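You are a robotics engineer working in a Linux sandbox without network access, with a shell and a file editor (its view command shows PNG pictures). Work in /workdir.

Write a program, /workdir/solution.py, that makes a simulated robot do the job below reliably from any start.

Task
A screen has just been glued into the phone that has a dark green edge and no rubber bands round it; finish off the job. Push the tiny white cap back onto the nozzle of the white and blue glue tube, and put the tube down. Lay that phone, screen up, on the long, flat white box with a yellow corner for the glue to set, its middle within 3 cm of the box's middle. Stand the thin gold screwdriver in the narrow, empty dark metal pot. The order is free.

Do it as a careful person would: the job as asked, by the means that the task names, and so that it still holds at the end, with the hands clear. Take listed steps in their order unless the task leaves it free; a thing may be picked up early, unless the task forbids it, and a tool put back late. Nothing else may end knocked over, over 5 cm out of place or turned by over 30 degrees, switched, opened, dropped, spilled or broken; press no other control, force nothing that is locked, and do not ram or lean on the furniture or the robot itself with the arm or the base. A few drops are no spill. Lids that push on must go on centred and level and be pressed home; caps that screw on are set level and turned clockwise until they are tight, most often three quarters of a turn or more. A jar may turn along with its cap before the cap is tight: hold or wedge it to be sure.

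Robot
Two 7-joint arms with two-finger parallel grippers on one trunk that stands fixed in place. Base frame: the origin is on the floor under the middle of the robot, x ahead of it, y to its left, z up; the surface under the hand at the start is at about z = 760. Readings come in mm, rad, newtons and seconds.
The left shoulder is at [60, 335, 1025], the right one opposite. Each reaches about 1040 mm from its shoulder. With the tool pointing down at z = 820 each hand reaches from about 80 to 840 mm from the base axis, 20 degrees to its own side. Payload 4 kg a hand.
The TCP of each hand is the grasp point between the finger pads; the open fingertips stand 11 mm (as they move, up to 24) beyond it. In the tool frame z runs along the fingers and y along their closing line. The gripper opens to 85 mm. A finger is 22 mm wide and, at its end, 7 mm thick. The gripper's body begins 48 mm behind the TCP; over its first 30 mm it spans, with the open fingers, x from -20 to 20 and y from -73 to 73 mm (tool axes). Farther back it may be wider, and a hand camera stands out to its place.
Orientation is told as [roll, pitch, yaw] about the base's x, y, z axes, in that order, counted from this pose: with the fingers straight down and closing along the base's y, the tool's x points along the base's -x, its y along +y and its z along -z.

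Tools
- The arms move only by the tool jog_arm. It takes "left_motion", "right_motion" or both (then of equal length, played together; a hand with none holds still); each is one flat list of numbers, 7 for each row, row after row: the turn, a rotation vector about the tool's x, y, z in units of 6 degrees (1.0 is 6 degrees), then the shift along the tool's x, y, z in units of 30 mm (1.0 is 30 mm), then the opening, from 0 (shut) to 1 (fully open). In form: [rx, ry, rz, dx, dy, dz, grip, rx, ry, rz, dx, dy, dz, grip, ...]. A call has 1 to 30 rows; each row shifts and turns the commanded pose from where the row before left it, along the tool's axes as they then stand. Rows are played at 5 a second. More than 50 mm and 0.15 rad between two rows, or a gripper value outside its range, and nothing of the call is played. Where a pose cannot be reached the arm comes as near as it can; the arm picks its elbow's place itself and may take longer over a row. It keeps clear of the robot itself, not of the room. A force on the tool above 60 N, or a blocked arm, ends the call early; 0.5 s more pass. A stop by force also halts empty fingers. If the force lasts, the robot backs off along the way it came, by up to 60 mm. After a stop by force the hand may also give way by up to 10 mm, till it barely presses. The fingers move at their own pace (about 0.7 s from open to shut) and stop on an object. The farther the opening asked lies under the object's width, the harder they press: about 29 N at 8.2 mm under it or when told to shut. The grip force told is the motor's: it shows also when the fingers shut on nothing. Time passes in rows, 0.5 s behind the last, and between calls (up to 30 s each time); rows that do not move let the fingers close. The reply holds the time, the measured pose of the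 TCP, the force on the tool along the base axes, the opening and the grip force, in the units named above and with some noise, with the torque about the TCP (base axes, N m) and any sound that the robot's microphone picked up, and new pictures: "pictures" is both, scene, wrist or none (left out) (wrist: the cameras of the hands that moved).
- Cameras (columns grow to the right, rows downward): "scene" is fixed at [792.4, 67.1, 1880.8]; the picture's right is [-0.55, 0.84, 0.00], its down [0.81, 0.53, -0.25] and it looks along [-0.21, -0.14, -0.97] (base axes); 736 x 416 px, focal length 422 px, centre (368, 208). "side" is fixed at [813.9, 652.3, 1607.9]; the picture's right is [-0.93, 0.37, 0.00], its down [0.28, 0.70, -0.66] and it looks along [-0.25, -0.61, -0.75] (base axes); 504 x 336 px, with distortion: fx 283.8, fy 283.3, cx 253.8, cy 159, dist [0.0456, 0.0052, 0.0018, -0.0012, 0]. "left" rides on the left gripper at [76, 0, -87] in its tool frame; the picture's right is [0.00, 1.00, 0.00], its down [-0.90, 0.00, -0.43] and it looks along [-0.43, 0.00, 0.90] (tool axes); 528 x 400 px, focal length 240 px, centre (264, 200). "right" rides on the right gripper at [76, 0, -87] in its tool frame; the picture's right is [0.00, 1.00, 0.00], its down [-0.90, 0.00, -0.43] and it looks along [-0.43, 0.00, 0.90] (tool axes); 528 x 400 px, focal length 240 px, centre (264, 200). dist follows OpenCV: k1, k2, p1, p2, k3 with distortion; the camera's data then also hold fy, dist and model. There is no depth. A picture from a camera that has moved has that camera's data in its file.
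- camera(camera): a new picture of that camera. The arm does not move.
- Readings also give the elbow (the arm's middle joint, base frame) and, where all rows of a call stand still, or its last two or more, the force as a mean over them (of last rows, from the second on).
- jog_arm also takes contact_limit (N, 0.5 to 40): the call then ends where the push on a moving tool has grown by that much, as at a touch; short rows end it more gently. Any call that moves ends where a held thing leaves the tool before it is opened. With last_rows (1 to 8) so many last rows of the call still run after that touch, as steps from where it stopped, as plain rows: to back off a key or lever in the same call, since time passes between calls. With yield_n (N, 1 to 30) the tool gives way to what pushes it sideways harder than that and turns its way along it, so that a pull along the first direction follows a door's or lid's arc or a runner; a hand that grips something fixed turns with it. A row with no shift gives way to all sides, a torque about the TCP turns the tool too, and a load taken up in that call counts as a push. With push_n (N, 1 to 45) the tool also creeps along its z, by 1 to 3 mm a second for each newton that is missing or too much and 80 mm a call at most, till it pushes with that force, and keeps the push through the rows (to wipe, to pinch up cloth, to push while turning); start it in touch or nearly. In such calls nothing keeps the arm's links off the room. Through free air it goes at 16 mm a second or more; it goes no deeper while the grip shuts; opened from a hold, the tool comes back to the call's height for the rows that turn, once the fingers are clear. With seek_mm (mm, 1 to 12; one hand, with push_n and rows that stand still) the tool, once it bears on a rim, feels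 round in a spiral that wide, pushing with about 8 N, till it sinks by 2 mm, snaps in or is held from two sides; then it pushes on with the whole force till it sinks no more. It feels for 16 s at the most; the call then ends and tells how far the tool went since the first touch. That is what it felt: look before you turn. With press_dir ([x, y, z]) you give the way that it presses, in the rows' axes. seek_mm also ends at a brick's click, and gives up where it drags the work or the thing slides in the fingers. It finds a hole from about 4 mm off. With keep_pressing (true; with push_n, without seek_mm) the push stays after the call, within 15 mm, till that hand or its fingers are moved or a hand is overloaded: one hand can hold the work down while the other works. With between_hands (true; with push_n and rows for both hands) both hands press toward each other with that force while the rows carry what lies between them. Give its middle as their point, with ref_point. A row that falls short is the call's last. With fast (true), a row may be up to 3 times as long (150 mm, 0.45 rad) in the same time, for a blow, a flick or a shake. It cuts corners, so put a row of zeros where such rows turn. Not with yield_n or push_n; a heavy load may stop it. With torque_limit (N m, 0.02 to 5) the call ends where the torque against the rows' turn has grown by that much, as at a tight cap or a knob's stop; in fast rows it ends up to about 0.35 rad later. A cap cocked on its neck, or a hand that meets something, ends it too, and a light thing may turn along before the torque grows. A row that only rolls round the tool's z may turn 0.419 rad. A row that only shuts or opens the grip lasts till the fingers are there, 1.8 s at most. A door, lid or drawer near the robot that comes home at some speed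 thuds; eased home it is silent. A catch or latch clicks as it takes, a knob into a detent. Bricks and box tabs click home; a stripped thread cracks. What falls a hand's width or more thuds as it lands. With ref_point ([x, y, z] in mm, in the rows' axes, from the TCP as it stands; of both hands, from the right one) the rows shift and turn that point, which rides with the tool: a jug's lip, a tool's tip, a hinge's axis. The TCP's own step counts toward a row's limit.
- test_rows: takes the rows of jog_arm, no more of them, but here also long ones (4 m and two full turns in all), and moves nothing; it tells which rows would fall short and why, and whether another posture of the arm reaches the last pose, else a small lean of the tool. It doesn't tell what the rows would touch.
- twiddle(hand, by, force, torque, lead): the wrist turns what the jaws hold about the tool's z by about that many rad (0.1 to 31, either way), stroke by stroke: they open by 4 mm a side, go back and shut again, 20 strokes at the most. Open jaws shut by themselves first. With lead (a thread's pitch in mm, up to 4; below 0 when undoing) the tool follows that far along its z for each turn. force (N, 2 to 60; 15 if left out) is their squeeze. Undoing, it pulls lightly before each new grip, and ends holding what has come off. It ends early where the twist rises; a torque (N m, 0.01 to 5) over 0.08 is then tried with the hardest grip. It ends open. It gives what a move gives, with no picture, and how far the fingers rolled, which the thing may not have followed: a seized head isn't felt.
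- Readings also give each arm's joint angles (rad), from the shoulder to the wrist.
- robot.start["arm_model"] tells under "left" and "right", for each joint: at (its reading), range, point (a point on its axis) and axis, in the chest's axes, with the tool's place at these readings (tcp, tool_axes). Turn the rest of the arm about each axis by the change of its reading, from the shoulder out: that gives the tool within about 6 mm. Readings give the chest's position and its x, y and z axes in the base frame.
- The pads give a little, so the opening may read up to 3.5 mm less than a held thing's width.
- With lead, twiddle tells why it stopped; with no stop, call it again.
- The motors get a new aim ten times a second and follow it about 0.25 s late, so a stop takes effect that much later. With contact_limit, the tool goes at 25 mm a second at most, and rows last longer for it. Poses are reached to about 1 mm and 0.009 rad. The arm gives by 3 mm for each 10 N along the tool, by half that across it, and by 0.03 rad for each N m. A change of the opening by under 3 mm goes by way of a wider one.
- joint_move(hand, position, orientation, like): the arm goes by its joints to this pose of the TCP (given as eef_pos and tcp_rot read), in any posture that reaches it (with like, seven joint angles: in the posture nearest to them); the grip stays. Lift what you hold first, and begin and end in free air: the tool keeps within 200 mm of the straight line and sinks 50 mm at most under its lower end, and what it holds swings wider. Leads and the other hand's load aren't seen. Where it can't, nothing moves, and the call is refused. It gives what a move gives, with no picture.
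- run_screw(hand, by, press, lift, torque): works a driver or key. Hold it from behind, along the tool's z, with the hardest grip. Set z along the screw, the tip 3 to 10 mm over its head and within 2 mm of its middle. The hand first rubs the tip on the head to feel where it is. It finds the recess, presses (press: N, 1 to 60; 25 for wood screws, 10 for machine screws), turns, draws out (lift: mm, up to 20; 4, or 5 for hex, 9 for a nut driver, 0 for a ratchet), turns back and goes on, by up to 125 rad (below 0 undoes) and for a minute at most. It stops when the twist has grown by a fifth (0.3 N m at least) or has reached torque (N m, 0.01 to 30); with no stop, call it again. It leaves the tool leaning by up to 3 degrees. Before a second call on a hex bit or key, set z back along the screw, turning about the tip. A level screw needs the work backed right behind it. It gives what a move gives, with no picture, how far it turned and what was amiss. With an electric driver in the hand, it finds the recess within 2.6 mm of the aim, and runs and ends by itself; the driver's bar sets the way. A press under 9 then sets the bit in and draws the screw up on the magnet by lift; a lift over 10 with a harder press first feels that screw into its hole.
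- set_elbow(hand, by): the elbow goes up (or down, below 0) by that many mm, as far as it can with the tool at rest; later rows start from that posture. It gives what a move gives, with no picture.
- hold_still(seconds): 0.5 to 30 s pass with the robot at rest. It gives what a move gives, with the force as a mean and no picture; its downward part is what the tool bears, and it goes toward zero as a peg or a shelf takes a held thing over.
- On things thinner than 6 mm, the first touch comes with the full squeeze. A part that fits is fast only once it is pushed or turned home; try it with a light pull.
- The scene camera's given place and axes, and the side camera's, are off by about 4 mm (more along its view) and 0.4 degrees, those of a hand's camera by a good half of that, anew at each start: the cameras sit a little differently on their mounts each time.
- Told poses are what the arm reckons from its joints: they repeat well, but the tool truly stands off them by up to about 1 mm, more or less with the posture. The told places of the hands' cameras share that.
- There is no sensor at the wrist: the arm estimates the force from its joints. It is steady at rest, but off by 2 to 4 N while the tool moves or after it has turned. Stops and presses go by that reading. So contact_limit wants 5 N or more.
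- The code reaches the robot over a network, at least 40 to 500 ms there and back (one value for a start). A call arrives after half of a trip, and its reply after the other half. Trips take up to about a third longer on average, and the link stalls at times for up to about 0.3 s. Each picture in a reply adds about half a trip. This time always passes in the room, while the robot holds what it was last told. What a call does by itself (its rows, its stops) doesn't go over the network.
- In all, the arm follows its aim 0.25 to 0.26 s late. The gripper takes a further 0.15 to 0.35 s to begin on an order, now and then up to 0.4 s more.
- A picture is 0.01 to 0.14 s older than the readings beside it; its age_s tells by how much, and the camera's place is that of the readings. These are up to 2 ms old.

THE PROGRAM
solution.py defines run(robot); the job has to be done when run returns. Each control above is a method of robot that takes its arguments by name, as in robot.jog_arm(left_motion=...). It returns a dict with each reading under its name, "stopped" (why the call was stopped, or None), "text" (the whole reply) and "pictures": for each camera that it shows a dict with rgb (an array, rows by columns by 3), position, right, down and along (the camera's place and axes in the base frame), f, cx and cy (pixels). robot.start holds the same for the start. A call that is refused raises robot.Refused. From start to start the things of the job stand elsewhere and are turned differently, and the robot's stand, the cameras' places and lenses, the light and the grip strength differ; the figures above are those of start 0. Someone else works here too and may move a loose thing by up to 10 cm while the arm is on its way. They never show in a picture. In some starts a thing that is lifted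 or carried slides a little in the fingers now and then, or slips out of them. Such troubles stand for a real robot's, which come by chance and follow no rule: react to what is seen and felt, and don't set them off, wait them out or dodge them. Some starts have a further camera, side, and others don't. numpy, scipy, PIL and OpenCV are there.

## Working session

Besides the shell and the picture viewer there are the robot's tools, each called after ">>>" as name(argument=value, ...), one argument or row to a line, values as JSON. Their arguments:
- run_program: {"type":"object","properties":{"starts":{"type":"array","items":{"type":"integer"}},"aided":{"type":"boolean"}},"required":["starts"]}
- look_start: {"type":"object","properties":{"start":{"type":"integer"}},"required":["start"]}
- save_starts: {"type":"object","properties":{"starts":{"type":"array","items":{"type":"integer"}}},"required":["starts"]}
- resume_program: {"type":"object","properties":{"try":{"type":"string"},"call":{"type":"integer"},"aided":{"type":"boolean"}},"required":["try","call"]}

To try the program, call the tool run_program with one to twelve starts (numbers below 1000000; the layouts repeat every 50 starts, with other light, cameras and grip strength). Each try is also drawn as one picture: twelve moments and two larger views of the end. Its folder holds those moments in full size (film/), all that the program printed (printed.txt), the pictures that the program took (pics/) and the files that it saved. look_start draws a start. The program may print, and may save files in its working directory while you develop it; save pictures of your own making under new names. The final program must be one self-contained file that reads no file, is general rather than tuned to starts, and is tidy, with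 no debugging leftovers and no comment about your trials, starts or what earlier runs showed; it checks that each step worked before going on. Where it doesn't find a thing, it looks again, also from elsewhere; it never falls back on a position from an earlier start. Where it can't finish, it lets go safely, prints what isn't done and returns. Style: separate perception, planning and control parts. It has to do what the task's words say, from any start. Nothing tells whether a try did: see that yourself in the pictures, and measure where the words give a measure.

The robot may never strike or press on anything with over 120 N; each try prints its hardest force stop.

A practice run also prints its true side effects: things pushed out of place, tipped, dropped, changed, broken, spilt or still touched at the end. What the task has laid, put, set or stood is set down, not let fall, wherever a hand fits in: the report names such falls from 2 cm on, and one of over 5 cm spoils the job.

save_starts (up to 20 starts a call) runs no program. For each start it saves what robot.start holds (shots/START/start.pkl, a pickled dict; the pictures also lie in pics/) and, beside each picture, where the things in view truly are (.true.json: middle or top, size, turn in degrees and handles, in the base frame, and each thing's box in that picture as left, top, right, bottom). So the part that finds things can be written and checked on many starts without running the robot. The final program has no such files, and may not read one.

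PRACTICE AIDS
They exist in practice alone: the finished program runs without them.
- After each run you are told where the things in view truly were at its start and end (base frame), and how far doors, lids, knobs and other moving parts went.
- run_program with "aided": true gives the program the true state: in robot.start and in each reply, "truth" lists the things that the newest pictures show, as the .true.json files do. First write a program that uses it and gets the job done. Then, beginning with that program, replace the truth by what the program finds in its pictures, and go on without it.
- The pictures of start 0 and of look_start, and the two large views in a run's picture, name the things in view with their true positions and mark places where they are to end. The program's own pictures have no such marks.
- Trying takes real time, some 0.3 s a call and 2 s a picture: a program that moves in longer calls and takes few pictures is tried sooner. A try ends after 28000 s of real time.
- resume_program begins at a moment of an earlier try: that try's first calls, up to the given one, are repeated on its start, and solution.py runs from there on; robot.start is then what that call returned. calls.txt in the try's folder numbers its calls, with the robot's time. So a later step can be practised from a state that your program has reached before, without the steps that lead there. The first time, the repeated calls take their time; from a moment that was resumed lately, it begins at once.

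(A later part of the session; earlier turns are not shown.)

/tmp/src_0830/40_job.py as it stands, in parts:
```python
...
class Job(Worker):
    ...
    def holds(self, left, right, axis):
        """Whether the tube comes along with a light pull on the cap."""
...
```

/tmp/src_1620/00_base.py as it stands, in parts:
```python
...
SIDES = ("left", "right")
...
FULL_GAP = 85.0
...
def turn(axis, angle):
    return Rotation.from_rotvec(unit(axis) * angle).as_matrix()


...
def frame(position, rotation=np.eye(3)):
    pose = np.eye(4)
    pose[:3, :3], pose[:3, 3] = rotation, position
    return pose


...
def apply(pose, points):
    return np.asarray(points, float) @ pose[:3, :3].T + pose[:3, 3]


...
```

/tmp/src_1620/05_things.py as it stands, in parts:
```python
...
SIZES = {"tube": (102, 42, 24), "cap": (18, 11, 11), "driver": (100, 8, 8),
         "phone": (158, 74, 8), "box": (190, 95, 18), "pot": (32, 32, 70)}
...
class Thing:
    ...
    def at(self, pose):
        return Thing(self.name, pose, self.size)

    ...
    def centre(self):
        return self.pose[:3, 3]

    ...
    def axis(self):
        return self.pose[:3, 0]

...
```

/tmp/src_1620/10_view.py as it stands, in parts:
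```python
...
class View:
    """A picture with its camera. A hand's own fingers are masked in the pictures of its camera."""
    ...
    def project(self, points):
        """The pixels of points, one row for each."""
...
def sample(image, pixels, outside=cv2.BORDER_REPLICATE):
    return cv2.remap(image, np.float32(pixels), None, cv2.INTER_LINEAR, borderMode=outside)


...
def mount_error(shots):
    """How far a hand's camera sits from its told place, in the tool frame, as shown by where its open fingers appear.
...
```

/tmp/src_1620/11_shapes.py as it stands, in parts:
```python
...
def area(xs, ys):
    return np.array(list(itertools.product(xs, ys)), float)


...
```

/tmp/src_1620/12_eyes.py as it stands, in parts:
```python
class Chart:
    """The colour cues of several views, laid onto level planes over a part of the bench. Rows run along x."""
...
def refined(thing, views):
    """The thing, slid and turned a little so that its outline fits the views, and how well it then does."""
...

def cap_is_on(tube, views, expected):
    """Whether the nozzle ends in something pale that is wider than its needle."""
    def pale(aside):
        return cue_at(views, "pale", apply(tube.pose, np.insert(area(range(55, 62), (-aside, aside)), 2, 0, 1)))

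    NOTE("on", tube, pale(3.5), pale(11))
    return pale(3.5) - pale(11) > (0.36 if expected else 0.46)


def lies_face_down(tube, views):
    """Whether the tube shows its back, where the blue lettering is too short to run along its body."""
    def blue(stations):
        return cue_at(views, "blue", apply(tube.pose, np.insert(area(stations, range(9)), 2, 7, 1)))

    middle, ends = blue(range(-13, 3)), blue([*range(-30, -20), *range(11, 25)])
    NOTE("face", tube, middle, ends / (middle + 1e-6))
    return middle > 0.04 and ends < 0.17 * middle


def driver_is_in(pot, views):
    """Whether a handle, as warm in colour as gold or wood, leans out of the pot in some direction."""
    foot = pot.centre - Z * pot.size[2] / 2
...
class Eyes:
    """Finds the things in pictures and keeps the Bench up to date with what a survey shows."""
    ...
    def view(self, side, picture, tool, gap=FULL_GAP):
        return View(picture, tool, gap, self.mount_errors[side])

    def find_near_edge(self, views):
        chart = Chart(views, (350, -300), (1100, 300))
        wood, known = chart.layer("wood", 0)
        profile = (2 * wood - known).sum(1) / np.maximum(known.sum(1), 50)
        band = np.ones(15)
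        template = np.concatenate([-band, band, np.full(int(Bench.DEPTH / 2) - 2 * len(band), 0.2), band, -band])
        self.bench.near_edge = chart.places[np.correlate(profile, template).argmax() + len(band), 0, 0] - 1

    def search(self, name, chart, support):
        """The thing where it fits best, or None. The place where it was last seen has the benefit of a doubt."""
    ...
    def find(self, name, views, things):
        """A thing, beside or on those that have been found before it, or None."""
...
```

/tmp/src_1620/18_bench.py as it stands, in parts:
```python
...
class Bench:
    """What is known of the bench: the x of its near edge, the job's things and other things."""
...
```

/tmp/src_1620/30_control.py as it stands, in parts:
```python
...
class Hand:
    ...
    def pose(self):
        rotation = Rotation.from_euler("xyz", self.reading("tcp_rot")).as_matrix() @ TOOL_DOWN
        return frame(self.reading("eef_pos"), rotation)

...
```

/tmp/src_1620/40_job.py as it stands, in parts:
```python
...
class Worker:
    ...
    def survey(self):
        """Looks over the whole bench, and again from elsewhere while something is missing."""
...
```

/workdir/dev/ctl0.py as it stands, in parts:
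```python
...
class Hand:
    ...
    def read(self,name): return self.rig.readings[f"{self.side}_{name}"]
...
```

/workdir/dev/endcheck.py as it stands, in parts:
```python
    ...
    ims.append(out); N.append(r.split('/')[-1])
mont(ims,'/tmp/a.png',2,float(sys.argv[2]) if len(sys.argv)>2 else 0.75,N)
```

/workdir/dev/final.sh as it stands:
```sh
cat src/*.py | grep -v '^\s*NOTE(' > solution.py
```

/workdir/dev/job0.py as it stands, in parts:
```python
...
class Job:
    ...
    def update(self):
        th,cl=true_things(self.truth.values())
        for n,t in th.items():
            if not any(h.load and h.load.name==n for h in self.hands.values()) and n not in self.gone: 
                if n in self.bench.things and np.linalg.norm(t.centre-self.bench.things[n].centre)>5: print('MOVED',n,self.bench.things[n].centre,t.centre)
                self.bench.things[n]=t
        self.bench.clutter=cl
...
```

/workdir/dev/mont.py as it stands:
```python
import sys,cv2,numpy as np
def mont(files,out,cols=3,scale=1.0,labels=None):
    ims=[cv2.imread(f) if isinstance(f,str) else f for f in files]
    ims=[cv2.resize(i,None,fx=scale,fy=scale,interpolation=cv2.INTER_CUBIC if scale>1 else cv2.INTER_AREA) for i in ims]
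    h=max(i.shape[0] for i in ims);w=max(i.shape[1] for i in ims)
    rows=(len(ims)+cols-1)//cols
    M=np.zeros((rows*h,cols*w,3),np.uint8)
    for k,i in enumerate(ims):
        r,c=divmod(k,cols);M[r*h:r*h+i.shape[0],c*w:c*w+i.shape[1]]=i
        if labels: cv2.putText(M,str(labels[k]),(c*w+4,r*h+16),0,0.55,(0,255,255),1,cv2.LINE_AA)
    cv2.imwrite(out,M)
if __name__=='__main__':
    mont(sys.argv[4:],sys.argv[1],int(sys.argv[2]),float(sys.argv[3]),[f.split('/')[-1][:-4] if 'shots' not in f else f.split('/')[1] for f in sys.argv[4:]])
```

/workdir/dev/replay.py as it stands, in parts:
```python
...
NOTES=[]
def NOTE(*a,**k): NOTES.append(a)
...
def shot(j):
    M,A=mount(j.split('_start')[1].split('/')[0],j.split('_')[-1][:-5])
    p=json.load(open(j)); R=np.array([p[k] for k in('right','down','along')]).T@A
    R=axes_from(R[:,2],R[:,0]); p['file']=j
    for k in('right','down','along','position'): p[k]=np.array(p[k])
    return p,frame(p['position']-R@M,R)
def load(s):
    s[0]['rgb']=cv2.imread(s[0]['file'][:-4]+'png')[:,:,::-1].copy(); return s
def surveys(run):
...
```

```bash
cd /workdir && cat > dev/rs.py <<'E'
"""rs.py PART: every survey of the unaided runs, each on its own -> /tmp/rs_PART.pkl"""
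exec(open('/workdir/dev/replay.py').read())
part=int(sys.argv[1]); out={}
runs=sorted(sum([glob.glob(f'/workdir/runs/0{n}_start*') for n in sys.argv[2:]],[]))[part::2]
for r in runs:
    SV=surveys(r); e=Eyes(Bench())
    for k,s in enumerate(SV):
        if k==len(SV)-1: e.bench.capped=e.bench.potted=True
        NOTES.clear(); e.survey(s); b=e.bench
        on=[n[2:] for n in NOTES if n[0]=='on']
        out[r,k]=dict(n=len(SV),things={n:t.pose for n,t in b.things.items()},capped=b.capped,mounts=dict(e.mount_errors),on=on,edge=b.near_edge)
        print(r.split('/')[-1],k,'capped',b.capped,np.round(on,2).tolist(),{n:(*t.centre[:2].round().astype(int).tolist(),round(float(np.degrees(t.yaw)))) for n,t in b.things.items() if n in('phone','tube','cap')},flush=True)
pickle.dump(out,open(f'/tmp/rs_{part}.pkl','wb'))
E
export OMP_NUM_THREADS=1 OPENBLAS_NUM_THREADS=1; (timeout 560 python3 dev/rs.py 0 31 33 38 39 > /tmp/rs0.txt 2>&1 & timeout 560 python3 dev/rs.py 1 31 33 38 39 > /tmp/rs1.txt 2>&1; wait); cat /tmp/rs0.txt /tmp/rs1.txt | wc -l; cat /tmp/rs0.txt /tmp/rs1.txt | sort | grep -E "start(37|38|39|40|119|124|106|126) "
```

```text
104
038_start106 0 capped False [[0.35, 0.09]] {'phone': (768, 27, 90), 'tube': (648, -160, 180), 'cap': (628, -248, 0)}
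038_start106 1 capped False [[0.97, 0.53]] {'phone': (731, 107, 140), 'tube': (647, -160, 178)}
038_start106 2 capped True [[0.99, 0.21]] {'phone': (670, 246, 41), 'tube': (648, -161, 179)}
038_start119 0 capped False [[0.25, 0.05]] {'phone': (726, 16, 90), 'tube': (700, -110, 180), 'cap': (680, -197, 0)}
038_start119 1 capped True [[0.79, 0.1]] {'phone': (793, 83, 91), 'tube': (701, -106, 175)}
038_start119 2 capped True [[0.81, 0.12]] {'phone': (777, 80, 101), 'tube': (702, -107, 176)}
038_start119 3 capped True [[0.85, 0.07]] {'phone': (684, 256, 94), 'tube': (701, -107, 174)}
038_start124 0 capped False [[0.36, 0.08]] {'phone': (820, 11, 90), 'tube': (702, -111, 179), 'cap': (681, -200, 0)}
038_start124 1 capped True [[0.87, 0.04]] {'phone': (820, 11, 90), 'tube': (705, -109, 176)}
038_start124 2 capped True [[0.86, 0.12]] {'phone': (808, 5, 102), 'tube': (704, -110, 176)}
038_start124 3 capped True [[0.79, 0.0]] {'phone': (647, 240, 98), 'tube': (704, -109, 177)}
038_start126 0 capped False [[0.2, 0.02]] {'phone': (602, -42, 92), 'tube': (652, -162, 179), 'cap': (632, -251, 0)}
038_start126 1 capped True [[0.97, 0.0]] {'phone': (599, -42, 91), 'tube': (671, -164, 178)}
038_start126 2 capped True [[0.96, 0.0]] {'phone': (615, 346, 124), 'tube': (669, -163, 179)}
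039_start37 0 capped False [[0.21, 0.08]] {'phone': (716, 33, 90), 'tube': (699, -163, -180), 'cap': (681, -252, 0)}
039_start37 1 capped True [[0.83, 0.09]] {'phone': (771, -11, 84), 'tube': (703, -165, -180)}
039_start37 2 capped True [[0.95, 0.17]] {'phone': (667, 225, 91), 'tube': (702, -164, 180)}
039_start38 0 capped False [[0.21, 0.04]] {'phone': (814, -78, 90), 'tube': (698, -161, 180), 'cap': (679, -250, 0)}
039_start38 1 capped True [[0.99, 0.3]] {'phone': (865, -120, 90), 'tube': (697, -162, 179)}
039_start38 2 capped True [[0.96, 0.16]] {'phone': (815, -137, 120), 'tube': (696, -160, 179)}
039_start38 3 capped True [[0.98, 0.08]] {'phone': (782, 100, 3), 'tube': (696, -161, 178)}
039_start40 0 capped False [[0.37, 0.16]] {'phone': (621, 102, 90), 'tube': (650, -114, 179), 'cap': (631, -203, 0)}
039_start40 1 capped True [[0.77, 0.12]] {'phone': (560, 34, 93), 'tube': (651, -115, 177)}
039_start40 2 capped True [[0.87, 0.19]] {'phone': (653, 465, 76), 'tube': (650, -114, 177)}
```

```bash
cd /workdir
ls -la /tmp/rs_*.pkl; tail -2 /tmp/rs0.txt /tmp/rs1.txt; cat /tmp/rs0.txt /tmp/rs1.txt | sort | awk '{print $1,$2,$4,$5,$6}' | tr -d '[],' | awk '{printf "%s/%s %.2f(%s,%s)  ", substr($1,10),$2,$4-$5,$4,$5; if (NR%6==0) print ""}'; echo; grep start39 /tmp/rs[01].txt
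```

```text
108/0 0.46(0.47,0.01)  108/1 0.94(0.98,0.04)  108/2 0.81(0.99,0.18)  108/3 0.85(0.85,0.0)  109/0 0.32(0.38,0.06)  109/1 0.64(0.75,0.11)  
110/0 0.13(0.16,0.03)  110/1 0.63(0.89,0.26)  110/2 0.83(0.95,0.12)  111/0 0.39(0.51,0.12)  111/1 0.57(0.74,0.17)  112/0 0.18(0.29,0.11)  
112/1 0.99(1.0,0.01)  113/0 0.03(0.32,0.29)  113/1 0.61(0.86,0.25)  113/2 0.57(0.79,0.22)  113/3 0.75(0.86,0.11)  114/0 0.18(0.18,0.0)  
114/1 0.72(0.94,0.22)  114/2 0.71(0.92,0.21)  114/3 0.75(0.82,0.07)  115/0 0.19(0.35,0.16)  115/1 0.99(0.99,0.0)  115/2 0.90(0.98,0.08)  
115/3 0.95(0.96,0.01)  116/0 0.18(0.4,0.22)  116/1 0.96(0.98,0.02)  116/2 0.98(0.99,0.01)  117/0 0.19(0.2,0.01)  117/1 0.84(1.0,0.16)  
118/0 0.34(0.58,0.24)  118/1 0.65(1.0,0.35)  118/2 0.97(0.99,0.02)  118/3 0.86(0.99,0.13)  84/0 0.26(0.32,0.06)  84/1 0.74(0.92,0.18)  
84/2 0.78(0.97,0.19)  121/0 0.13(0.19,0.06)  121/1 0.78(0.92,0.14)  121/2 0.85(0.96,0.11)  121/3 0.93(0.93,0.0)  123/0 0.25(0.36,0.11)  
123/1 0.88(1.0,0.12)  123/2 0.91(0.96,0.05)  130/0 0.32(0.52,0.2)  130/1 0.83(0.84,0.01)  130/2 0.74(0.88,0.14)  154/0 0.20(0.49,0.29)  
154/1 1.00(1.0,0.0)  154/2 0.93(1.0,0.07)  155/0 0.29(0.49,0.2)  155/1 0.79(0.96,0.17)  155/2 0.98(0.98,0.0)  155/3 0.97(0.98,0.01)  
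155/4 0.71(0.95,0.24)  155/5 0.68(0.9,0.22)  165/0 0.26(0.41,0.15)  165/1 1.00(1.0,0.0)  165/2 0.88(0.93,0.05)  165/3 1.00(1.0,0.0)  
165/4 0.52(1.0,0.48)  102/0 0.32(0.42,0.1)  102/1 0.88(0.95,0.07)  102/2 0.95(0.97,0.02)  106/0 0.26(0.35,0.09)  106/1 0.44(0.97,0.53)  
106/2 0.78(0.99,0.21)  119/0 0.20(0.25,0.05)  119/1 0.69(0.79,0.1)  119/2 0.69(0.81,0.12)  119/3 0.78(0.85,0.07)  120/0 0.18(0.34,0.16)  
120/1 0.90(0.97,0.07)  122/0 0.24(0.37,0.13)  122/1 0.73(0.93,0.2)  124/0 0.28(0.36,0.08)  124/1 0.83(0.87,0.04)  124/2 0.74(0.86,0.12)  
124/3 0.79(0.79,0.0)  125/0 0.26(0.29,0.03)  125/1 0.78(0.9,0.12)  126/0 0.18(0.2,0.02)  126/1 0.97(0.97,0.0)  126/2 0.96(0.96,0.0)  
127/0 0.18(0.18,0.0)  127/1 0.77(0.95,0.18)  127/2 0.93(0.93,0.0)  128/0 0.30(0.47,0.17)  128/1 0.93(0.96,0.03)  35/0 0.23(0.24,0.01)  
35/1 0.91(0.97,0.06)  36/0 0.15(0.26,0.11)  36/1 0.72(0.97,0.25)  37/0 0.13(0.21,0.08)  37/1 0.74(0.83,0.09)  37/2 0.78(0.95,0.17)  
38/0 0.17(0.21,0.04)  38/1 0.69(0.99,0.3)  38/2 0.80(0.96,0.16)  38/3 0.90(0.98,0.08)  40/0 0.21(0.37,0.16)  40/1 0.65(0.77,0.12)  
40/2 0.68(0.87,0.19)  42/0 0.28(0.43,0.15)  ls: cannot access '/tmp/rs_*.pkl': No such file or directory
tail: option used in invalid context -- 2
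```

```bash
cd /workdir
cat > dev/capset.py <<'E'
"""capset.py PART RUNS..: tube pose of every survey -> /tmp/capset/RUN.pkl"""
exec(open('/workdir/dev/replay.py').read())
part=int(sys.argv[1]); os.makedirs('/tmp/capset',exist_ok=True)
runs=sum([sorted(glob.glob(f'/workdir/runs/0{n}_start*')) for n in sys.argv[2:]],[])[part::2]
for r in runs:
    f='/tmp/capset/'+r.split('/')[-1]+'.pkl'
    if os.path.exists(f): continue
    SV=surveys(r); e=Eyes(Bench()); out=[]
    if not SV: continue
    e.mount_errors={side:mount_error(SV[0][side]) for side in SIDES}
    for k,s in enumerate(SV[:6]):
        views=[e.view(side,*sh) for side in s for sh in s[side]]
        if not k: e.find_near_edge(views)
        edge=e.bench.near_edge
        tube=e.search('tube',Chart(views,(edge-50,-300),(edge+322,80),edge),None)
        if tube is None: continue
        NOTES.clear(); cap_is_on(tube,views,False)
        out.append(dict(run=r,k=k,n=len(SV),tube=tube.pose,mounts=dict(e.mount_errors),old=NOTES[-1][2]-NOTES[-1][3],files=[sh[0]['file'] for side in s for sh in s[side]]))
    pickle.dump(out,open(f,'wb'))
E
export OMP_NUM_THREADS=1 OPENBLAS_NUM_THREADS=1; for p in 0 1; do nohup python3 dev/capset.py $p 39 38 31 33 27 28 30 32 > /tmp/cs$p.txt 2>&1 & done; sleep 240; ls /tmp/capset | wc -l; cat /tmp/cs0.txt /tmp/cs1.txt
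```

```text
82
```

```bash
cd /workdir && pgrep -f capset.py; cat > /tmp/c1.py <<'E'
exec(open('/workdir/dev/replay.py').read())
sys.path.insert(0,'/workdir/dev')
from mont import mont
D=[d for f in sorted(glob.glob('/tmp/capset/*.pkl')) for d in pickle.load(open(f,'rb'))]
print(len(D))
def views_of(d):
    out=[]
    for f in d['files']:
        p,tool=load(shot(f)); out.append(View(p,tool,FULL_GAP,d['mounts'][f.split('_')[-1][:-5]]))
    return out
def crop(view,tube):
    xs,ys=np.meshgrid(np.arange(25,85,.5),np.arange(-20,20,.5),indexing='ij')
    P=apply(tube.pose,np.dstack([xs,ys,0*xs]).reshape(-1,3))
    return sample(view.image,view.project(P).reshape(*xs.shape,2),cv2.BORDER_CONSTANT)[:,:,::-1].clip(0,255).astype(np.uint8)
if __name__=='__main__':
    sel=sorted([d for d in D if 0.3<d['old']<0.62 or (d['k'] and d['old']<0.62)],key=lambda d:d['old']); print(len(sel))
    ims=[];N=[]
    for d in sel:
        tube=Thing('tube',d['tube'],SIZES['tube']); V=sorted(views_of(d),key=lambda v:np.linalg.norm(v.position-tube.front))[:3]
        ims.append(np.hstack([crop(v,tube) for v in V])); N.append(f"{d['run'][-12:].split('/')[-1].replace('_start','.')}/{d['k']} {d['old']:.2f}")
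    mont(ims,'/tmp/a.png',7,1.0,N)
E
python3 /tmp/c1.py
```

```text
250
25
```

View /tmp/a.png

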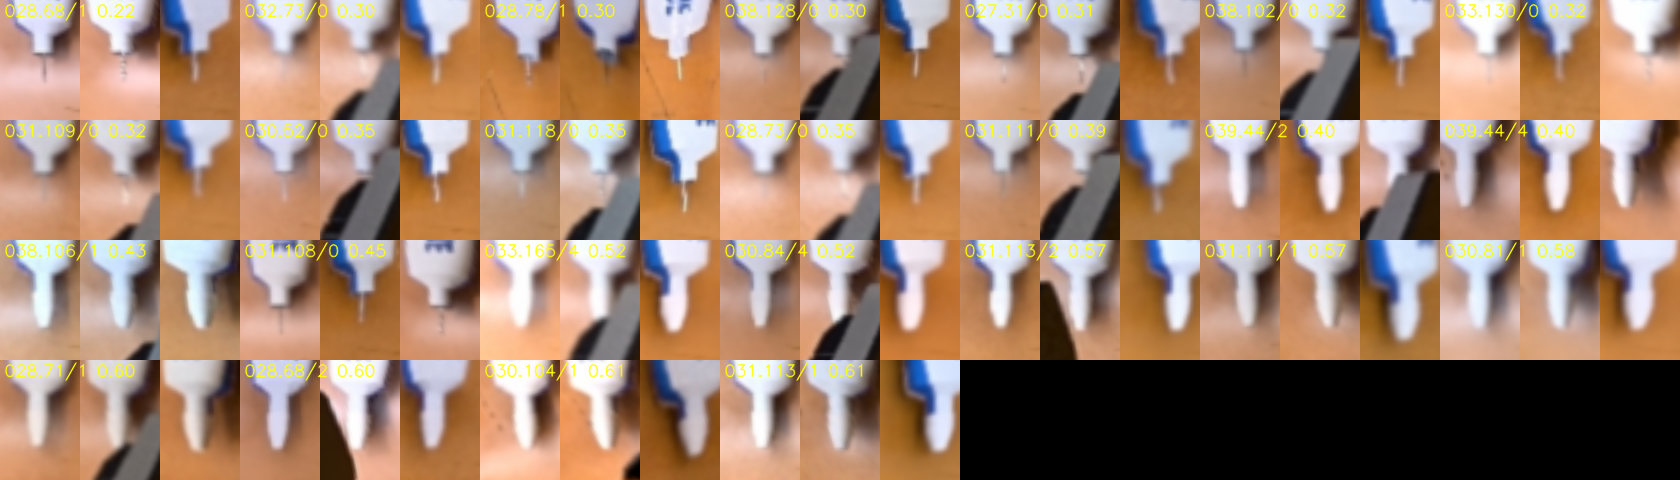

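```bash
cd /workdir && cat > /tmp/c2.py <<'E'
src=open('/tmp/c1.py').read().split("if __name__")[0]; exec(src)
part=int(sys.argv[1]); rng=np.random.default_rng(part); out=[]
xs,ys=np.arange(30,76,1.),np.arange(-18,18.1,.5)
for d in D[part::2]:
    views=views_of(d); tube=Thing('tube',d['tube'],SIZES['tube'])
    off=tube.at(frame(tube.centre+[*rng.uniform(-3,3,2),0],turn(Z,rng.uniform(-.03,.03))@tube.pose[:3,:3]))
    rec=dict(d); rec['v']=[]
    for v in views:
        item={'near':(150/np.linalg.norm(v.position-tube.front))**3}
        for key,t in (('shared',tube),('own',refined(tube,[v])[0]),('off',off),('offown',refined(off,[v])[0])):
            px=v.project(apply(t.pose,np.insert(area(xs,ys),2,0,1))).reshape(len(xs),len(ys),2)
            item[key]=(sample(v.image,px),sample(v.cues['pale'],px),sample(v.open,px,cv2.BORDER_CONSTANT))
        rec['v'].append(item)
    out.append(rec)
pickle.dump(out,open(f'/tmp/c2_{part}.pkl','wb'))
E
export OMP_NUM_THREADS=1 OPENBLAS_NUM_THREADS=1; time (python3 /tmp/c2.py 0 & python3 /tmp/c2.py 1; wait)
cat > /tmp/c3.py <<'E'
import pickle,numpy as np
D=pickle.load(open('/tmp/c2_0.pkl','rb'))+pickle.load(open('/tmp/c2_1.pkl','rb'))
xs,ys=np.arange(30,76,1.),np.arange(-18,18.1,.5)
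def name(d): return d['run'].split('/')[-1].replace('_start','.')+f"/{d['k']}"
def pick(a,x0,x1,Y): return a[(xs>=x0)&(xs<=x1)][:,[int(round((y+18)*2)) for y in Y]]
def old(d,key,c=3.5):
    def pale(a):
        n=sum(v['near']*(pick(v[key][1],55,61,(-a,a))*pick(v[key][2],55,61,(-a,a))).sum() for v in d['v'])
        return n/(sum(v['near']*pick(v[key][2],55,61,(-a,a)).sum() for v in d['v'])+1e-6)
    return pale(c)-pale(11)
def share(d,key,c=3,side=10,x=(56,62),w=(36,46),mode='log'):
    num=den=1e-9
    for v in d['v']:
        im,_,op=v[key]
        if min(pick(op,*x,(-side,-c,c,side)).min(),pick(op,*w,(0,)).min())<.9: continue
        f=np.log((im[...,2]+15)/(im[...,0]+15)) if mode=='log' else im[...,2]
        bg=pick(f,*x,(-side,side)).mean(); core=pick(f,*x,(-c,c)).mean(); white=np.median(pick(f,*w,(-2,0,2)))
        num+=v['near']*(core-bg); den+=v['near']*(white-bg)
    return num/den
def report(label,f):
    S=[(f(d),name(d),d['k']>0 and d['old']>0.38) for d in D]
    no=sorted(s[:2] for s in S if not s[2]); yes=sorted(s[:2] for s in S if s[2])
    print(f"{label:28s} no({len(no)}) med {no[len(no)//2][0]:.2f}",[f'{a:.2f} {b}' for a,b in no[-3:]],f"| yes({len(yes)}) med {yes[len(yes)//2][0]:.2f}",[f'{a:.2f} {b}' for a,b in yes[:3]])
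if __name__=='__main__':
  for key in('shared','own','off','offown'):
    report('old '+key,lambda d:old(d,key))
    for mode in('log','blue'):
        for c in(2.5,3.5): report(f'share {key} {mode} {c}',lambda d:share(d,key,c=c,mode=mode))
E
python3 /tmp/c3.py
```

```text
250
250
old shared                   no(84) med 0.21 ['0.35 028.73/0', '0.39 031.111/0', '0.45 031.108/0'] | yes(166) med 0.81 ['0.39 039.44/2', '0.39 039.44/4', '0.43 038.106/1']
share shared log 2.5         no(84) med 0.27 ['0.35 030.107/0', '0.36 031.108/0', '0.37 031.111/0'] | yes(166) med 0.84 ['0.32 031.113/1', '0.33 039.41/1', '0.34 031.113/2']
share shared log 3.5         no(84) med 0.17 ['0.27 030.107/0', '0.28 028.70/0', '0.32 031.111/0'] | yes(166) med 0.77 ['0.31 031.113/1', '0.32 031.113/2', '0.33 039.41/1']
share shared blue 2.5        no(84) med 0.14 ['0.21 028.70/0', '0.24 033.154/0', '0.25 031.108/0'] | yes(166) med 0.90 ['0.65 031.113/2', '0.65 039.44/2', '0.66 027.64/1']
share shared blue 3.5        no(84) med 0.09 ['0.17 038.119/0', '0.19 039.45/0', '0.19 031.108/0'] | yes(166) med 0.76 ['0.51 027.64/1', '0.53 032.64/1', '0.53 039.44/2']
old own                      no(84) med 0.20 ['0.32 038.124/0', '0.33 031.111/0', '0.34 030.107/0'] | yes(166) med 0.81 ['0.38 038.106/1', '0.41 030.81/1', '0.53 030.103/1']
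share own log 2.5            no(84) med 0.27 ['0.35 033.154/0', '0.35 030.107/0', '0.36 033.130/0'] | yes(166) med 0.86 ['0.44 038.106/1', '0.45 027.60/1', '0.48 039.43/1']
share own log 3.5            no(84) med 0.16 ['0.23 031.111/0', '0.24 033.130/0', '0.25 030.107/0'] | yes(166) med 0.80 ['0.39 027.60/1', '0.39 038.106/1', '0.41 039.43/1']
share own blue 2.5           no(84) med 0.13 ['0.18 033.130/0', '0.19 031.109/0', '0.20 033.154/0'] | yes(166) med 0.88 ['0.69 032.71/1', '0.74 032.61/1', '0.74 027.60/1']
share own blue 3.5           no(84) med 0.07 ['0.11 030.107/0', '0.12 033.154/0', '0.13 031.109/0'] | yes(166) med 0.74 ['0.54 032.71/1', '0.59 027.61/3', '0.59 027.60/1']
old off                      no(84) med 0.26 ['0.44 031.111/0', '0.45 031.118/0', '0.46 038.125/0'] | yes(166) med 0.73 ['0.08 032.73/2', '0.20 027.56/2', '0.24 030.84/4']
share off log 2.5            no(84) med 0.24 ['0.36 038.122/0', '0.40 030.82/0', '0.49 031.111/0'] | yes(166) med 0.78 ['-0.03 031.113/1', '0.29 027.31/1', '0.29 030.84/5']
share off log 3.5            no(84) med 0.19 ['0.29 030.84/0', '0.31 030.82/0', '0.45 031.111/0'] | yes(166) med 0.70 ['-0.02 031.113/1', '0.25 027.31/1', '0.27 030.84/5']
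share off blue 2.5           no(84) med 0.14 ['0.22 033.154/0', '0.32 031.111/0', '0.35 039.41/0'] | yes(166) med 0.82 ['0.22 030.84/5', '0.25 032.73/2', '0.26 031.114/3']
share off blue 3.5           no(84) med 0.12 ['0.20 032.61/0', '0.27 039.41/0', '0.27 031.111/0'] | yes(166) med 0.69 ['0.27 031.114/3', '0.27 032.73/2', '0.30 030.84/5']
old offown                   no(84) med 0.19 ['0.34 027.31/0', '0.34 030.107/0', '0.36 031.111/0'] | yes(166) med 0.82 ['0.38 038.106/1', '0.50 032.105/5', '0.51 028.77/1']
share offown log 2.5         no(84) med 0.27 ['0.34 033.154/0', '0.35 030.107/0', '0.36 033.130/0'] | yes(166) med 0.86 ['0.44 038.106/1', '0.46 027.60/1', '0.48 039.43/1']
share offown log 3.5         no(84) med 0.16 ['0.23 031.111/0', '0.25 033.130/0', '0.25 030.107/0'] | yes(166) med 0.80 ['0.38 038.106/1', '0.39 027.60/1', '0.41 032.71/1']
share offown blue 2.5        no(84) med 0.12 ['0.18 031.109/0', '0.19 033.130/0', '0.20 033.154/0'] | yes(166) med 0.88 ['0.69 032.71/1', '0.75 028.77/1', '0.76 027.61/1']
share offown blue 3.5        no(84) med 0.07 ['0.12 033.130/0', '0.12 033.154/0', '0.12 031.109/0'] | yes(166) med 0.75 ['0.54 032.71/1', '0.59 028.77/1', '0.59 039.38/1']
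real	0m51.518s
user	1m27.141s
sys	0m2.400s
```

```bash
cd /workdir && sed -n 148,170p src/12_eyes.py && python3 - <<'E'
import re
s=open('/workdir/src/12_eyes.py').read()
a=s.index('def cap_is_on('); b=s.index('def lies_face_down(')
s=s[:a]+'''def cap_is_on(tube, views, expected):
    """Whether the nozzle's end, beside its needle, stands out from the bench about as much as the tube's shoulder.

    Each view is fitted by itself, since the cameras disagree by more than the cap's half width. Where the views
    can't tell, the expectation holds.
    """
    patches = area(range(56, 63), (-2.5, 2.5)), area(range(36, 47), (-2, 0, 2)), area(range(56, 63), (-10, 10))
    contrasts, weights = [(0.0, 0.0)], [1e-3]
    for view in views:
        pose = refined(tube, [view])[0].pose
        pixels = [view.project(apply(pose, np.insert(patch, 2, 0, 1)))[None] for patch in patches]
        if all(sample(view.open, spots, cv2.BORDER_CONSTANT).min() > 0.9 for spots in pixels):
            end, shoulder, bench = (sample(view.image, spots)[..., 2].mean() for spots in pixels)
            contrasts.append((end - bench, shoulder - bench))
            weights.append((150 / np.linalg.norm(tube.front - view.position)) ** 3)
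    end, shoulder = np.average(contrasts, axis=0, weights=weights)
    NOTE("on", tube, end / (shoulder + 1e-6), shoulder)
    return end > 0.45 * shoulder if shoulder > 25 else expected


'''+s[b:]
open('/workdir/src/12_eyes.py','w').write(s)
E
cat > /tmp/c4.py <<'E'
src=open('/tmp/c1.py').read().split("if __name__")[0]; exec(src)
part=int(sys.argv[1]); out=[]
for d in D[part::2]:
    views=views_of(d); tube=Thing('tube',d['tube'],SIZES['tube']); NOTES.clear()
    cap_is_on(tube,views,False); fd=lies_face_down(tube,views)
    out.append((d['run'].split('/')[-1].replace('_start','.')+f"/{d['k']}",d['k']>0 and d['old']>0.38,*[round(float(x),2) for n in NOTES for x in n[2:]],fd))
pickle.dump(out,open(f'/tmp/c4_{part}.pkl','wb'))
E
export OMP_NUM_THREADS=1 OPENBLAS_NUM_THREADS=1; (python3 /tmp/c4.py 0 & python3 /tmp/c4.py 1; wait); python3 - <<'E'
import pickle
R=pickle.load(open('/tmp/c4_0.pkl','rb'))+pickle.load(open('/tmp/c4_1.pkl','rb'))
print('bare',sorted((r[2],r[0]) for r in R if not r[1])[-4:]); print('capped',sorted((r[2],r[0]) for r in R if r[1])[:4])
print('shoulder contrast',sorted((r[3],r[0]) for r in R)[:4])
print('face middle',sorted((r[4],r[0]) for r in R)[:4]); print('face ratio',sorted((r[5],r[0],bool(r[6])) for r in R)[:10])
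E
```

```text
        total, seen = total + (weights * sample(view.cues[cue], pixels)).sum(), seen + weights.sum()
    return total / seen


def cap_is_on(tube, views, expected):
    """Whether the nozzle ends in something pale that is wider than its needle."""
    def pale(aside):
        return cue_at(views, "pale", apply(tube.pose, np.insert(area(range(55, 62), (-aside, aside)), 2, 0, 1)))

    NOTE("on", tube, pale(3.5), pale(11))
    return pale(3.5) - pale(11) > (0.36 if expected else 0.46)


def lies_face_down(tube, views):
    """Whether the tube shows its back, where the blue lettering is too short to run along its body."""
    def blue(stations):
        return cue_at(views, "blue", apply(tube.pose, np.insert(area(stations, range(9)), 2, 7, 1)))

    middle, ends = blue(range(-13, 3)), blue([*range(-30, -20), *range(11, 25)])
    NOTE("face", tube, middle, ends / (middle + 1e-6))
    return middle > 0.04 and ends < 0.17 * middle


250
250
bare [(0.18, '039.42/0'), (0.19, '031.109/0'), (0.19, '033.130/0'), (0.2, '033.154/0')]
capped [(0.74, '032.71/1'), (0.78, '027.60/1'), (0.78, '032.61/1'), (0.8, '027.59/2')]
shoulder contrast [(79.72, '032.71/1'), (86.65, '039.38/1'), (91.74, '028.68/1'), (93.38, '039.43/1')]
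face middle [(0.17, '033.154/1'), (0.18, '030.103/1'), (0.18, '033.154/2'), (0.27, '028.76/1')]
face ratio [(0.0, '033.154/1', True), (0.0, '033.154/2', True), (0.26, '031.108/1', False), (0.32, '031.108/2', False), (0.36, '028.76/2', False), (0.36, '031.108/0', False), (0.42, '030.104/0', False), (0.42, '032.71/2', False), (0.44, '028.71/2', False), (0.44, '028.76/0', False)]
```

```bash
cd /workdir
export OMP_NUM_THREADS=1 OPENBLAS_NUM_THREADS=1; for p in 0 1; do python3 dev/capset.py $p 34 35 36 37 & done; wait; cat > /tmp/c5.py <<'E'
src=open('/tmp/c1.py').read().split("if __name__")[0]; exec(src)
for d in D:
    if d['run'].split('/')[-1][:3] not in('034','035','036','037'): continue
    views=views_of(d); tube=Thing('tube',d['tube'],SIZES['tube']); NOTES.clear()
    on=cap_is_on(tube,views,False); fd=lies_face_down(tube,views)
    print(d['run'].split('/')[-1],d['k'],on,fd,[round(float(x),2) for n in NOTES for x in n[2:]])
E
python3 /tmp/c5.py
```

```text
269
034_start154 0 False False [0.2, 123.91, 0.39, 0.81]
034_start154 1 True False [0.84, 145.49, 0.4, 0.63]
034_start154 2 True False [0.91, 161.85, 0.4, 0.62]
034_start154 3 True False [0.92, 161.77, 0.42, 0.52]
034_start154 4 True False [0.89, 121.64, 0.41, 0.57]
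035_start154 0 True True [1.01, 180.35, 0.15, 0.0]
035_start154 1 True False [0.89, 138.26, 0.37, 0.48]
036_start150 0 False False [0.13, 119.28, 0.54, 0.71]
036_start150 1 True True [0.99, 128.47, 0.34, 0.0]
036_start156 0 False False [0.09, 131.82, 0.55, 0.77]
036_start156 1 True True [0.87, 106.54, 0.25, 0.0]
036_start159 0 False False [0.15, 127.33, 0.47, 0.71]
036_start159 1 True True [0.92, 118.11, 0.27, 0.0]
036_start171 0 False False [0.04, 153.91, 0.64, 0.8]
036_start171 1 True True [0.87, 145.1, 0.38, 0.0]
037_start150 0 False False [0.11, 118.48, 0.56, 0.73]
037_start156 0 False False [0.12, 131.66, 0.59, 0.73]
037_start159 0 False False [0.16, 128.91, 0.52, 0.6]
037_start171 0 False False [0.06, 155.79, 0.59, 0.84]
```

```bash
cd /workdir && sed -i 's/ends < 0.17 \* middle/ends < 0.12 * middle/' src/12_eyes.py && cat > dev/margins.py <<'E'
"""margins.py PART: agreement and quality of what the first survey of each run found -> /tmp/mg/RUN.pkl"""
exec(open('/workdir/dev/replay.py').read())
part=int(sys.argv[1]); os.makedirs('/tmp/mg',exist_ok=True)
runs=sum([sorted(glob.glob(f'/workdir/runs/0{n}_start*')) for n in sys.argv[2:]],[])[part::2]
for r in runs:
    f='/tmp/mg/'+r.split('/')[-1]+'.pkl'
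    if os.path.exists(f): continue
    SV=surveys(r); e=Eyes(Bench())
    if not SV: continue
    NOTES.clear(); e.survey(SV[0]); out={}
    for n,t in e.bench.things.items():
        C=[(float(x[2]),float(x[3]),x[1]) for x in NOTES if x[0]==n]
        near=[c for c in C if np.linalg.norm(c[2].centre-t.centre)<7 and (n in('phone','box','pot') or c[2].axis@t.axis>0.9)]
        rest=[c for c in C if not any(c is k for k in near) and (np.linalg.norm(c[2].centre-t.centre)>25 or n in('tube','driver') and c[2].axis@t.axis<0)]
        s=lambda c:c[0]**3*c[1]
        best=max(near,key=s) if near else (np.nan,np.nan)
        out[n]=(best[0],best[1],max([s(c) for c in rest],default=0)/s(best),t.centre,t.upright)
    pickle.dump((out,e.bench.missing),open(f,'wb'))
E
export OMP_NUM_THREADS=1 OPENBLAS_NUM_THREADS=1; for p in 0 1; do nohup python3 dev/margins.py $p 39 38 31 33 27 28 30 32 > /tmp/mg$p.txt 2>&1 & done; sleep 470; pgrep -f margins.py | wc -l; cat /tmp/mg0.txt /tmp/mg1.txt; cat > /tmp/mg.py <<'E'
import pickle,glob,numpy as np
R={f.split('/')[-1][:-4].replace('_start','.'):pickle.load(open(f,'rb')) for f in glob.glob('/tmp/mg/*.pkl')}
print(len(R),'missing',[(k,m) for k,(o,m) in R.items() if m])
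for n in('box','phone','tube','pot','driver','cap'):
    print(n)
    for i,l,sg in((0,'agreement',1),(1,'quality',1),(2,'rival/true',-1)):
        V=sorted((sg*o[n][i],k) for k,(o,m) in R.items() if n in o and o[n][i]==o[n][i])
        print(f'   {l:10s} med {sg*V[len(V)//2][0]:.2f} worst',[f'{sg*v:.2f} {k}' for v,k in V[:4]])
print('lying caps',[k for k,(o,m) in R.items() if 'cap' in o and not o['cap'][4]])
E
python3 /tmp/mg.py
```

```text
2
68 missing [('031.113', ['driver']), ('028.68', ['pot']), ('031.108', ['driver'])]
box
   agreement  med 0.92 worst ['0.78 027.61', '0.83 039.35', '0.84 031.84', '0.84 033.123']
   quality    med 0.38 worst ['0.26 027.59', '0.28 031.109', '0.29 039.38', '0.30 033.155']
   rival/true med 0.12 worst ['0.36 038.102', '0.33 030.104', '0.32 028.78', '0.31 031.110']
phone
   agreement  med 0.95 worst ['0.72 027.66', '0.73 038.126', '0.74 028.76', '0.76 031.116']
   quality    med 0.50 worst ['0.32 038.127', '0.33 033.155', '0.34 031.110', '0.34 027.65']
   rival/true med 0.09 worst ['0.39 033.155', '0.19 027.64', '0.18 033.123', '0.18 028.73']
tube
   agreement  med 0.89 worst ['0.77 030.103', '0.81 031.113', '0.82 039.41', '0.82 031.118']
   quality    med 0.39 worst ['0.29 039.41', '0.30 030.103', '0.30 031.113', '0.35 028.73']
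   rival/true med 0.53 worst ['0.63 039.41', '0.61 031.115', '0.61 031.113', '0.60 027.65']
pot
   agreement  med 0.87 worst ['0.71 031.118', '0.75 027.61', '0.76 031.111', '0.76 027.62']
   quality    med 0.35 worst ['0.19 031.118', '0.24 028.76', '0.25 031.108', '0.25 038.126']
   rival/true med 0.00 worst ['0.19 039.38', '0.19 031.110', '0.19 038.106', '0.19 031.112']
driver
   agreement  med 0.68 worst ['0.51 038.127', '0.52 030.104', '0.52 039.41', '0.53 031.111']
   quality    med 0.23 worst ['0.13 038.127', '0.17 028.76', '0.18 039.46', '0.19 028.71']
   rival/true med 0.00 worst ['0.69 039.41', '0.21 030.103', '0.19 038.127', '0.18 031.115']
cap
   agreement  med 0.91 worst ['0.77 039.46', '0.78 031.117', '0.79 038.127', '0.79 031.113']
   quality    med 0.29 worst ['0.20 030.104', '0.20 031.108', '0.21 038.127', '0.22 028.76']
   rival/true med 0.04 worst ['0.82 028.70', '0.72 031.113', '0.68 027.66', '0.51 039.41']
lying caps ['039.41']
```

```bash
cd /workdir && cat > /tmp/c6.py <<'E'
exec(open('/workdir/dev/replay.py').read())
sys.path.insert(0,'/workdir/dev')
from mont import mont
ims=[];N=[]
for r,n in(('031_start113','driver'),('031_start108','driver'),('038_start127','driver'),('039_start41','driver'),('028_start68','pot')):
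    SV=surveys('/workdir/runs/'+r); e=Eyes(Bench()); e.survey(SV[0]); th={k:t for k,t in e.bench.things.items() if k not in(n,'cap')}
    V={side:[e.view(side,*sh) for sh in SV[0][side]] for side in SIDES}; V['both']=V['left']+V['right']
    V['two rounds']=V['both']+[e.view(side,*sh) for side in SIDES for sh in SV[1][side]]
    keep=dict(Eyes.LEAST); Eyes.LEAST[n]=(0.2,0.05); where=None
    for key,views in V.items():
        NOTES.clear(); t=e.find(n,views,th)
        print(r,key,None if t is None else (t.centre.round().tolist(),round(float(np.degrees(t.yaw)))),[(x[1].centre[:2].round().tolist(),round(float(x[2]),2),round(float(x[3]),2)) for x in NOTES if x[0]==n][:3])
        if key=='two rounds': where=t
    Eyes.LEAST.update(keep)
    xs,ys=np.meshgrid(np.arange(70,-70,-.7),np.arange(70,-70,-.7),indexing='ij'); P=np.dstack([xs,ys,0*xs])+[*where.centre[:2],764]
    near=sorted(V['both'],key=lambda v:np.linalg.norm(v.position-where.centre))[:3]
    ims.append(np.hstack([sample(v.image,v.project(P).reshape(*xs.shape,2),cv2.BORDER_CONSTANT)[:,:,::-1].clip(0,255).astype(np.uint8) for v in near])); N.append(r)
mont(ims,'/tmp/a.png',2,1.0,N)
E
pkill -f margins.py; python3 /tmp/c6.py
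```

```text
031_start113 left ([726.0, 32.0, 764.0], 120) [([726.0, 32.0], 0.69, 0.19), ([746.0, -1.0], 0.54, 0.16), ([734.0, -98.0], 0.49, 0.04)]
031_start113 right ([726.0, 46.0, 764.0], 122) [([726.0, 46.0], 0.8, 0.28), ([621.0, 247.0], 0.52, 0.03), ([659.0, 247.0], 0.42, 0.02)]
031_start113 both ([724.0, 37.0, 764.0], 118) [([724.0, 37.0], 0.44, 0.17), ([704.0, -89.0], 0.42, 0.03), ([611.0, 88.0], 0.34, 0.05)]
031_start113 two rounds ([686.0, -117.0, 764.0], -9) [([705.0, -90.0], 0.48, 0.03), ([686.0, -117.0], 0.34, 0.1), ([832.0, -371.0], 0.31, 0.11)]
031_start108 left ([560.0, 95.0, 764.0], 106) [([560.0, 95.0], 0.65, 0.21), ([526.0, -212.0], 0.45, 0.11), ([571.0, -239.0], 0.43, 0.02)]
031_start108 right ([555.0, 97.0, 764.0], 107) [([555.0, 97.0], 0.8, 0.26), ([755.0, 250.0], 0.53, 0.0), ([741.0, 212.0], 0.4, 0.06)]
031_start108 both ([560.0, 95.0, 764.0], 109) [([651.0, -45.0], 0.49, 0.03), ([560.0, 95.0], 0.47, 0.17), ([718.0, 234.0], 0.37, 0.03)]
031_start108 two rounds ([778.0, 383.0, 771.0], -99) [([653.0, -45.0], 0.51, 0.04), ([778.0, 383.0], 0.38, 0.14), ([621.0, -67.0], 0.36, 0.05)]
038_start127 left ([746.0, 28.0, 764.0], 90) [([746.0, 28.0], 0.79, 0.2), ([799.0, -137.0], 0.64, 0.13), ([802.0, -78.0], 0.61, 0.05)]
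038_start127 right ([738.0, 30.0, 764.0], 91) [([738.0, 30.0], 0.75, 0.21), ([667.0, 244.0], 0.52, 0.02), ([705.0, 246.0], 0.41, 0.0)]
038_start127 both ([745.0, 28.0, 764.0], 88) [([747.0, -91.0], 0.58, 0.02), ([745.0, 28.0], 0.51, 0.13), ([849.0, 336.0], 0.46, 0.0)]
038_start127 two rounds ([750.0, -94.0, 764.0], 11) [([750.0, -94.0], 0.59, 0.06), ([849.0, 336.0], 0.47, 0.0), ([846.0, 14.0], 0.4, 0.05)]
039_start41 left ([585.0, 21.0, 764.0], 145) [([585.0, 21.0], 0.85, 0.28), ([770.0, 6.0], 0.5, 0.03), ([739.0, -22.0], 0.45, 0.02)]
039_start41 right ([585.0, 31.0, 764.0], 146) [([585.0, 31.0], 0.74, 0.24), ([753.0, -10.0], 0.42, 0.12), ([741.0, 150.0], 0.39, 0.16)]
039_start41 both ([585.0, 22.0, 764.0], 146) [([585.0, 22.0], 0.52, 0.19), ([654.0, -47.0], 0.51, 0.15), ([769.0, -12.0], 0.4, 0.09)]
039_start41 two rounds ([655.0, -47.0, 764.0], 12) [([655.0, -47.0], 0.51, 0.16), ([583.0, 24.0], 0.32, 0.11), ([622.0, -67.0], 0.31, 0.03)]
028_start68 left ([826.0, -82.0, 795.0], 0) [([826.0, -82.0], 0.72, 0.12), ([823.0, -98.0], 0.4, 0.1), ([825.0, -57.0], 0.3, 0.12)]
028_start68 right ([825.0, -88.0, 795.0], 0) [([825.0, -88.0], 0.74, 0.11), ([667.0, -329.0], 0.38, 0.2), ([817.0, -61.0], 0.34, 0.1)]
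028_start68 both ([827.0, -87.0, 795.0], 0) [([827.0, -87.0], 0.72, 0.12), ([667.0, -329.0], 0.38, 0.2), ([821.0, -108.0], 0.35, 0.09)]
028_start68 two rounds ([829.0, -87.0, 795.0], 0) [([829.0, -87.0], 0.72, 0.13), ([667.0, -329.0], 0.4, 0.21), ([818.0, -60.0], 0.37, 0.11)]
```

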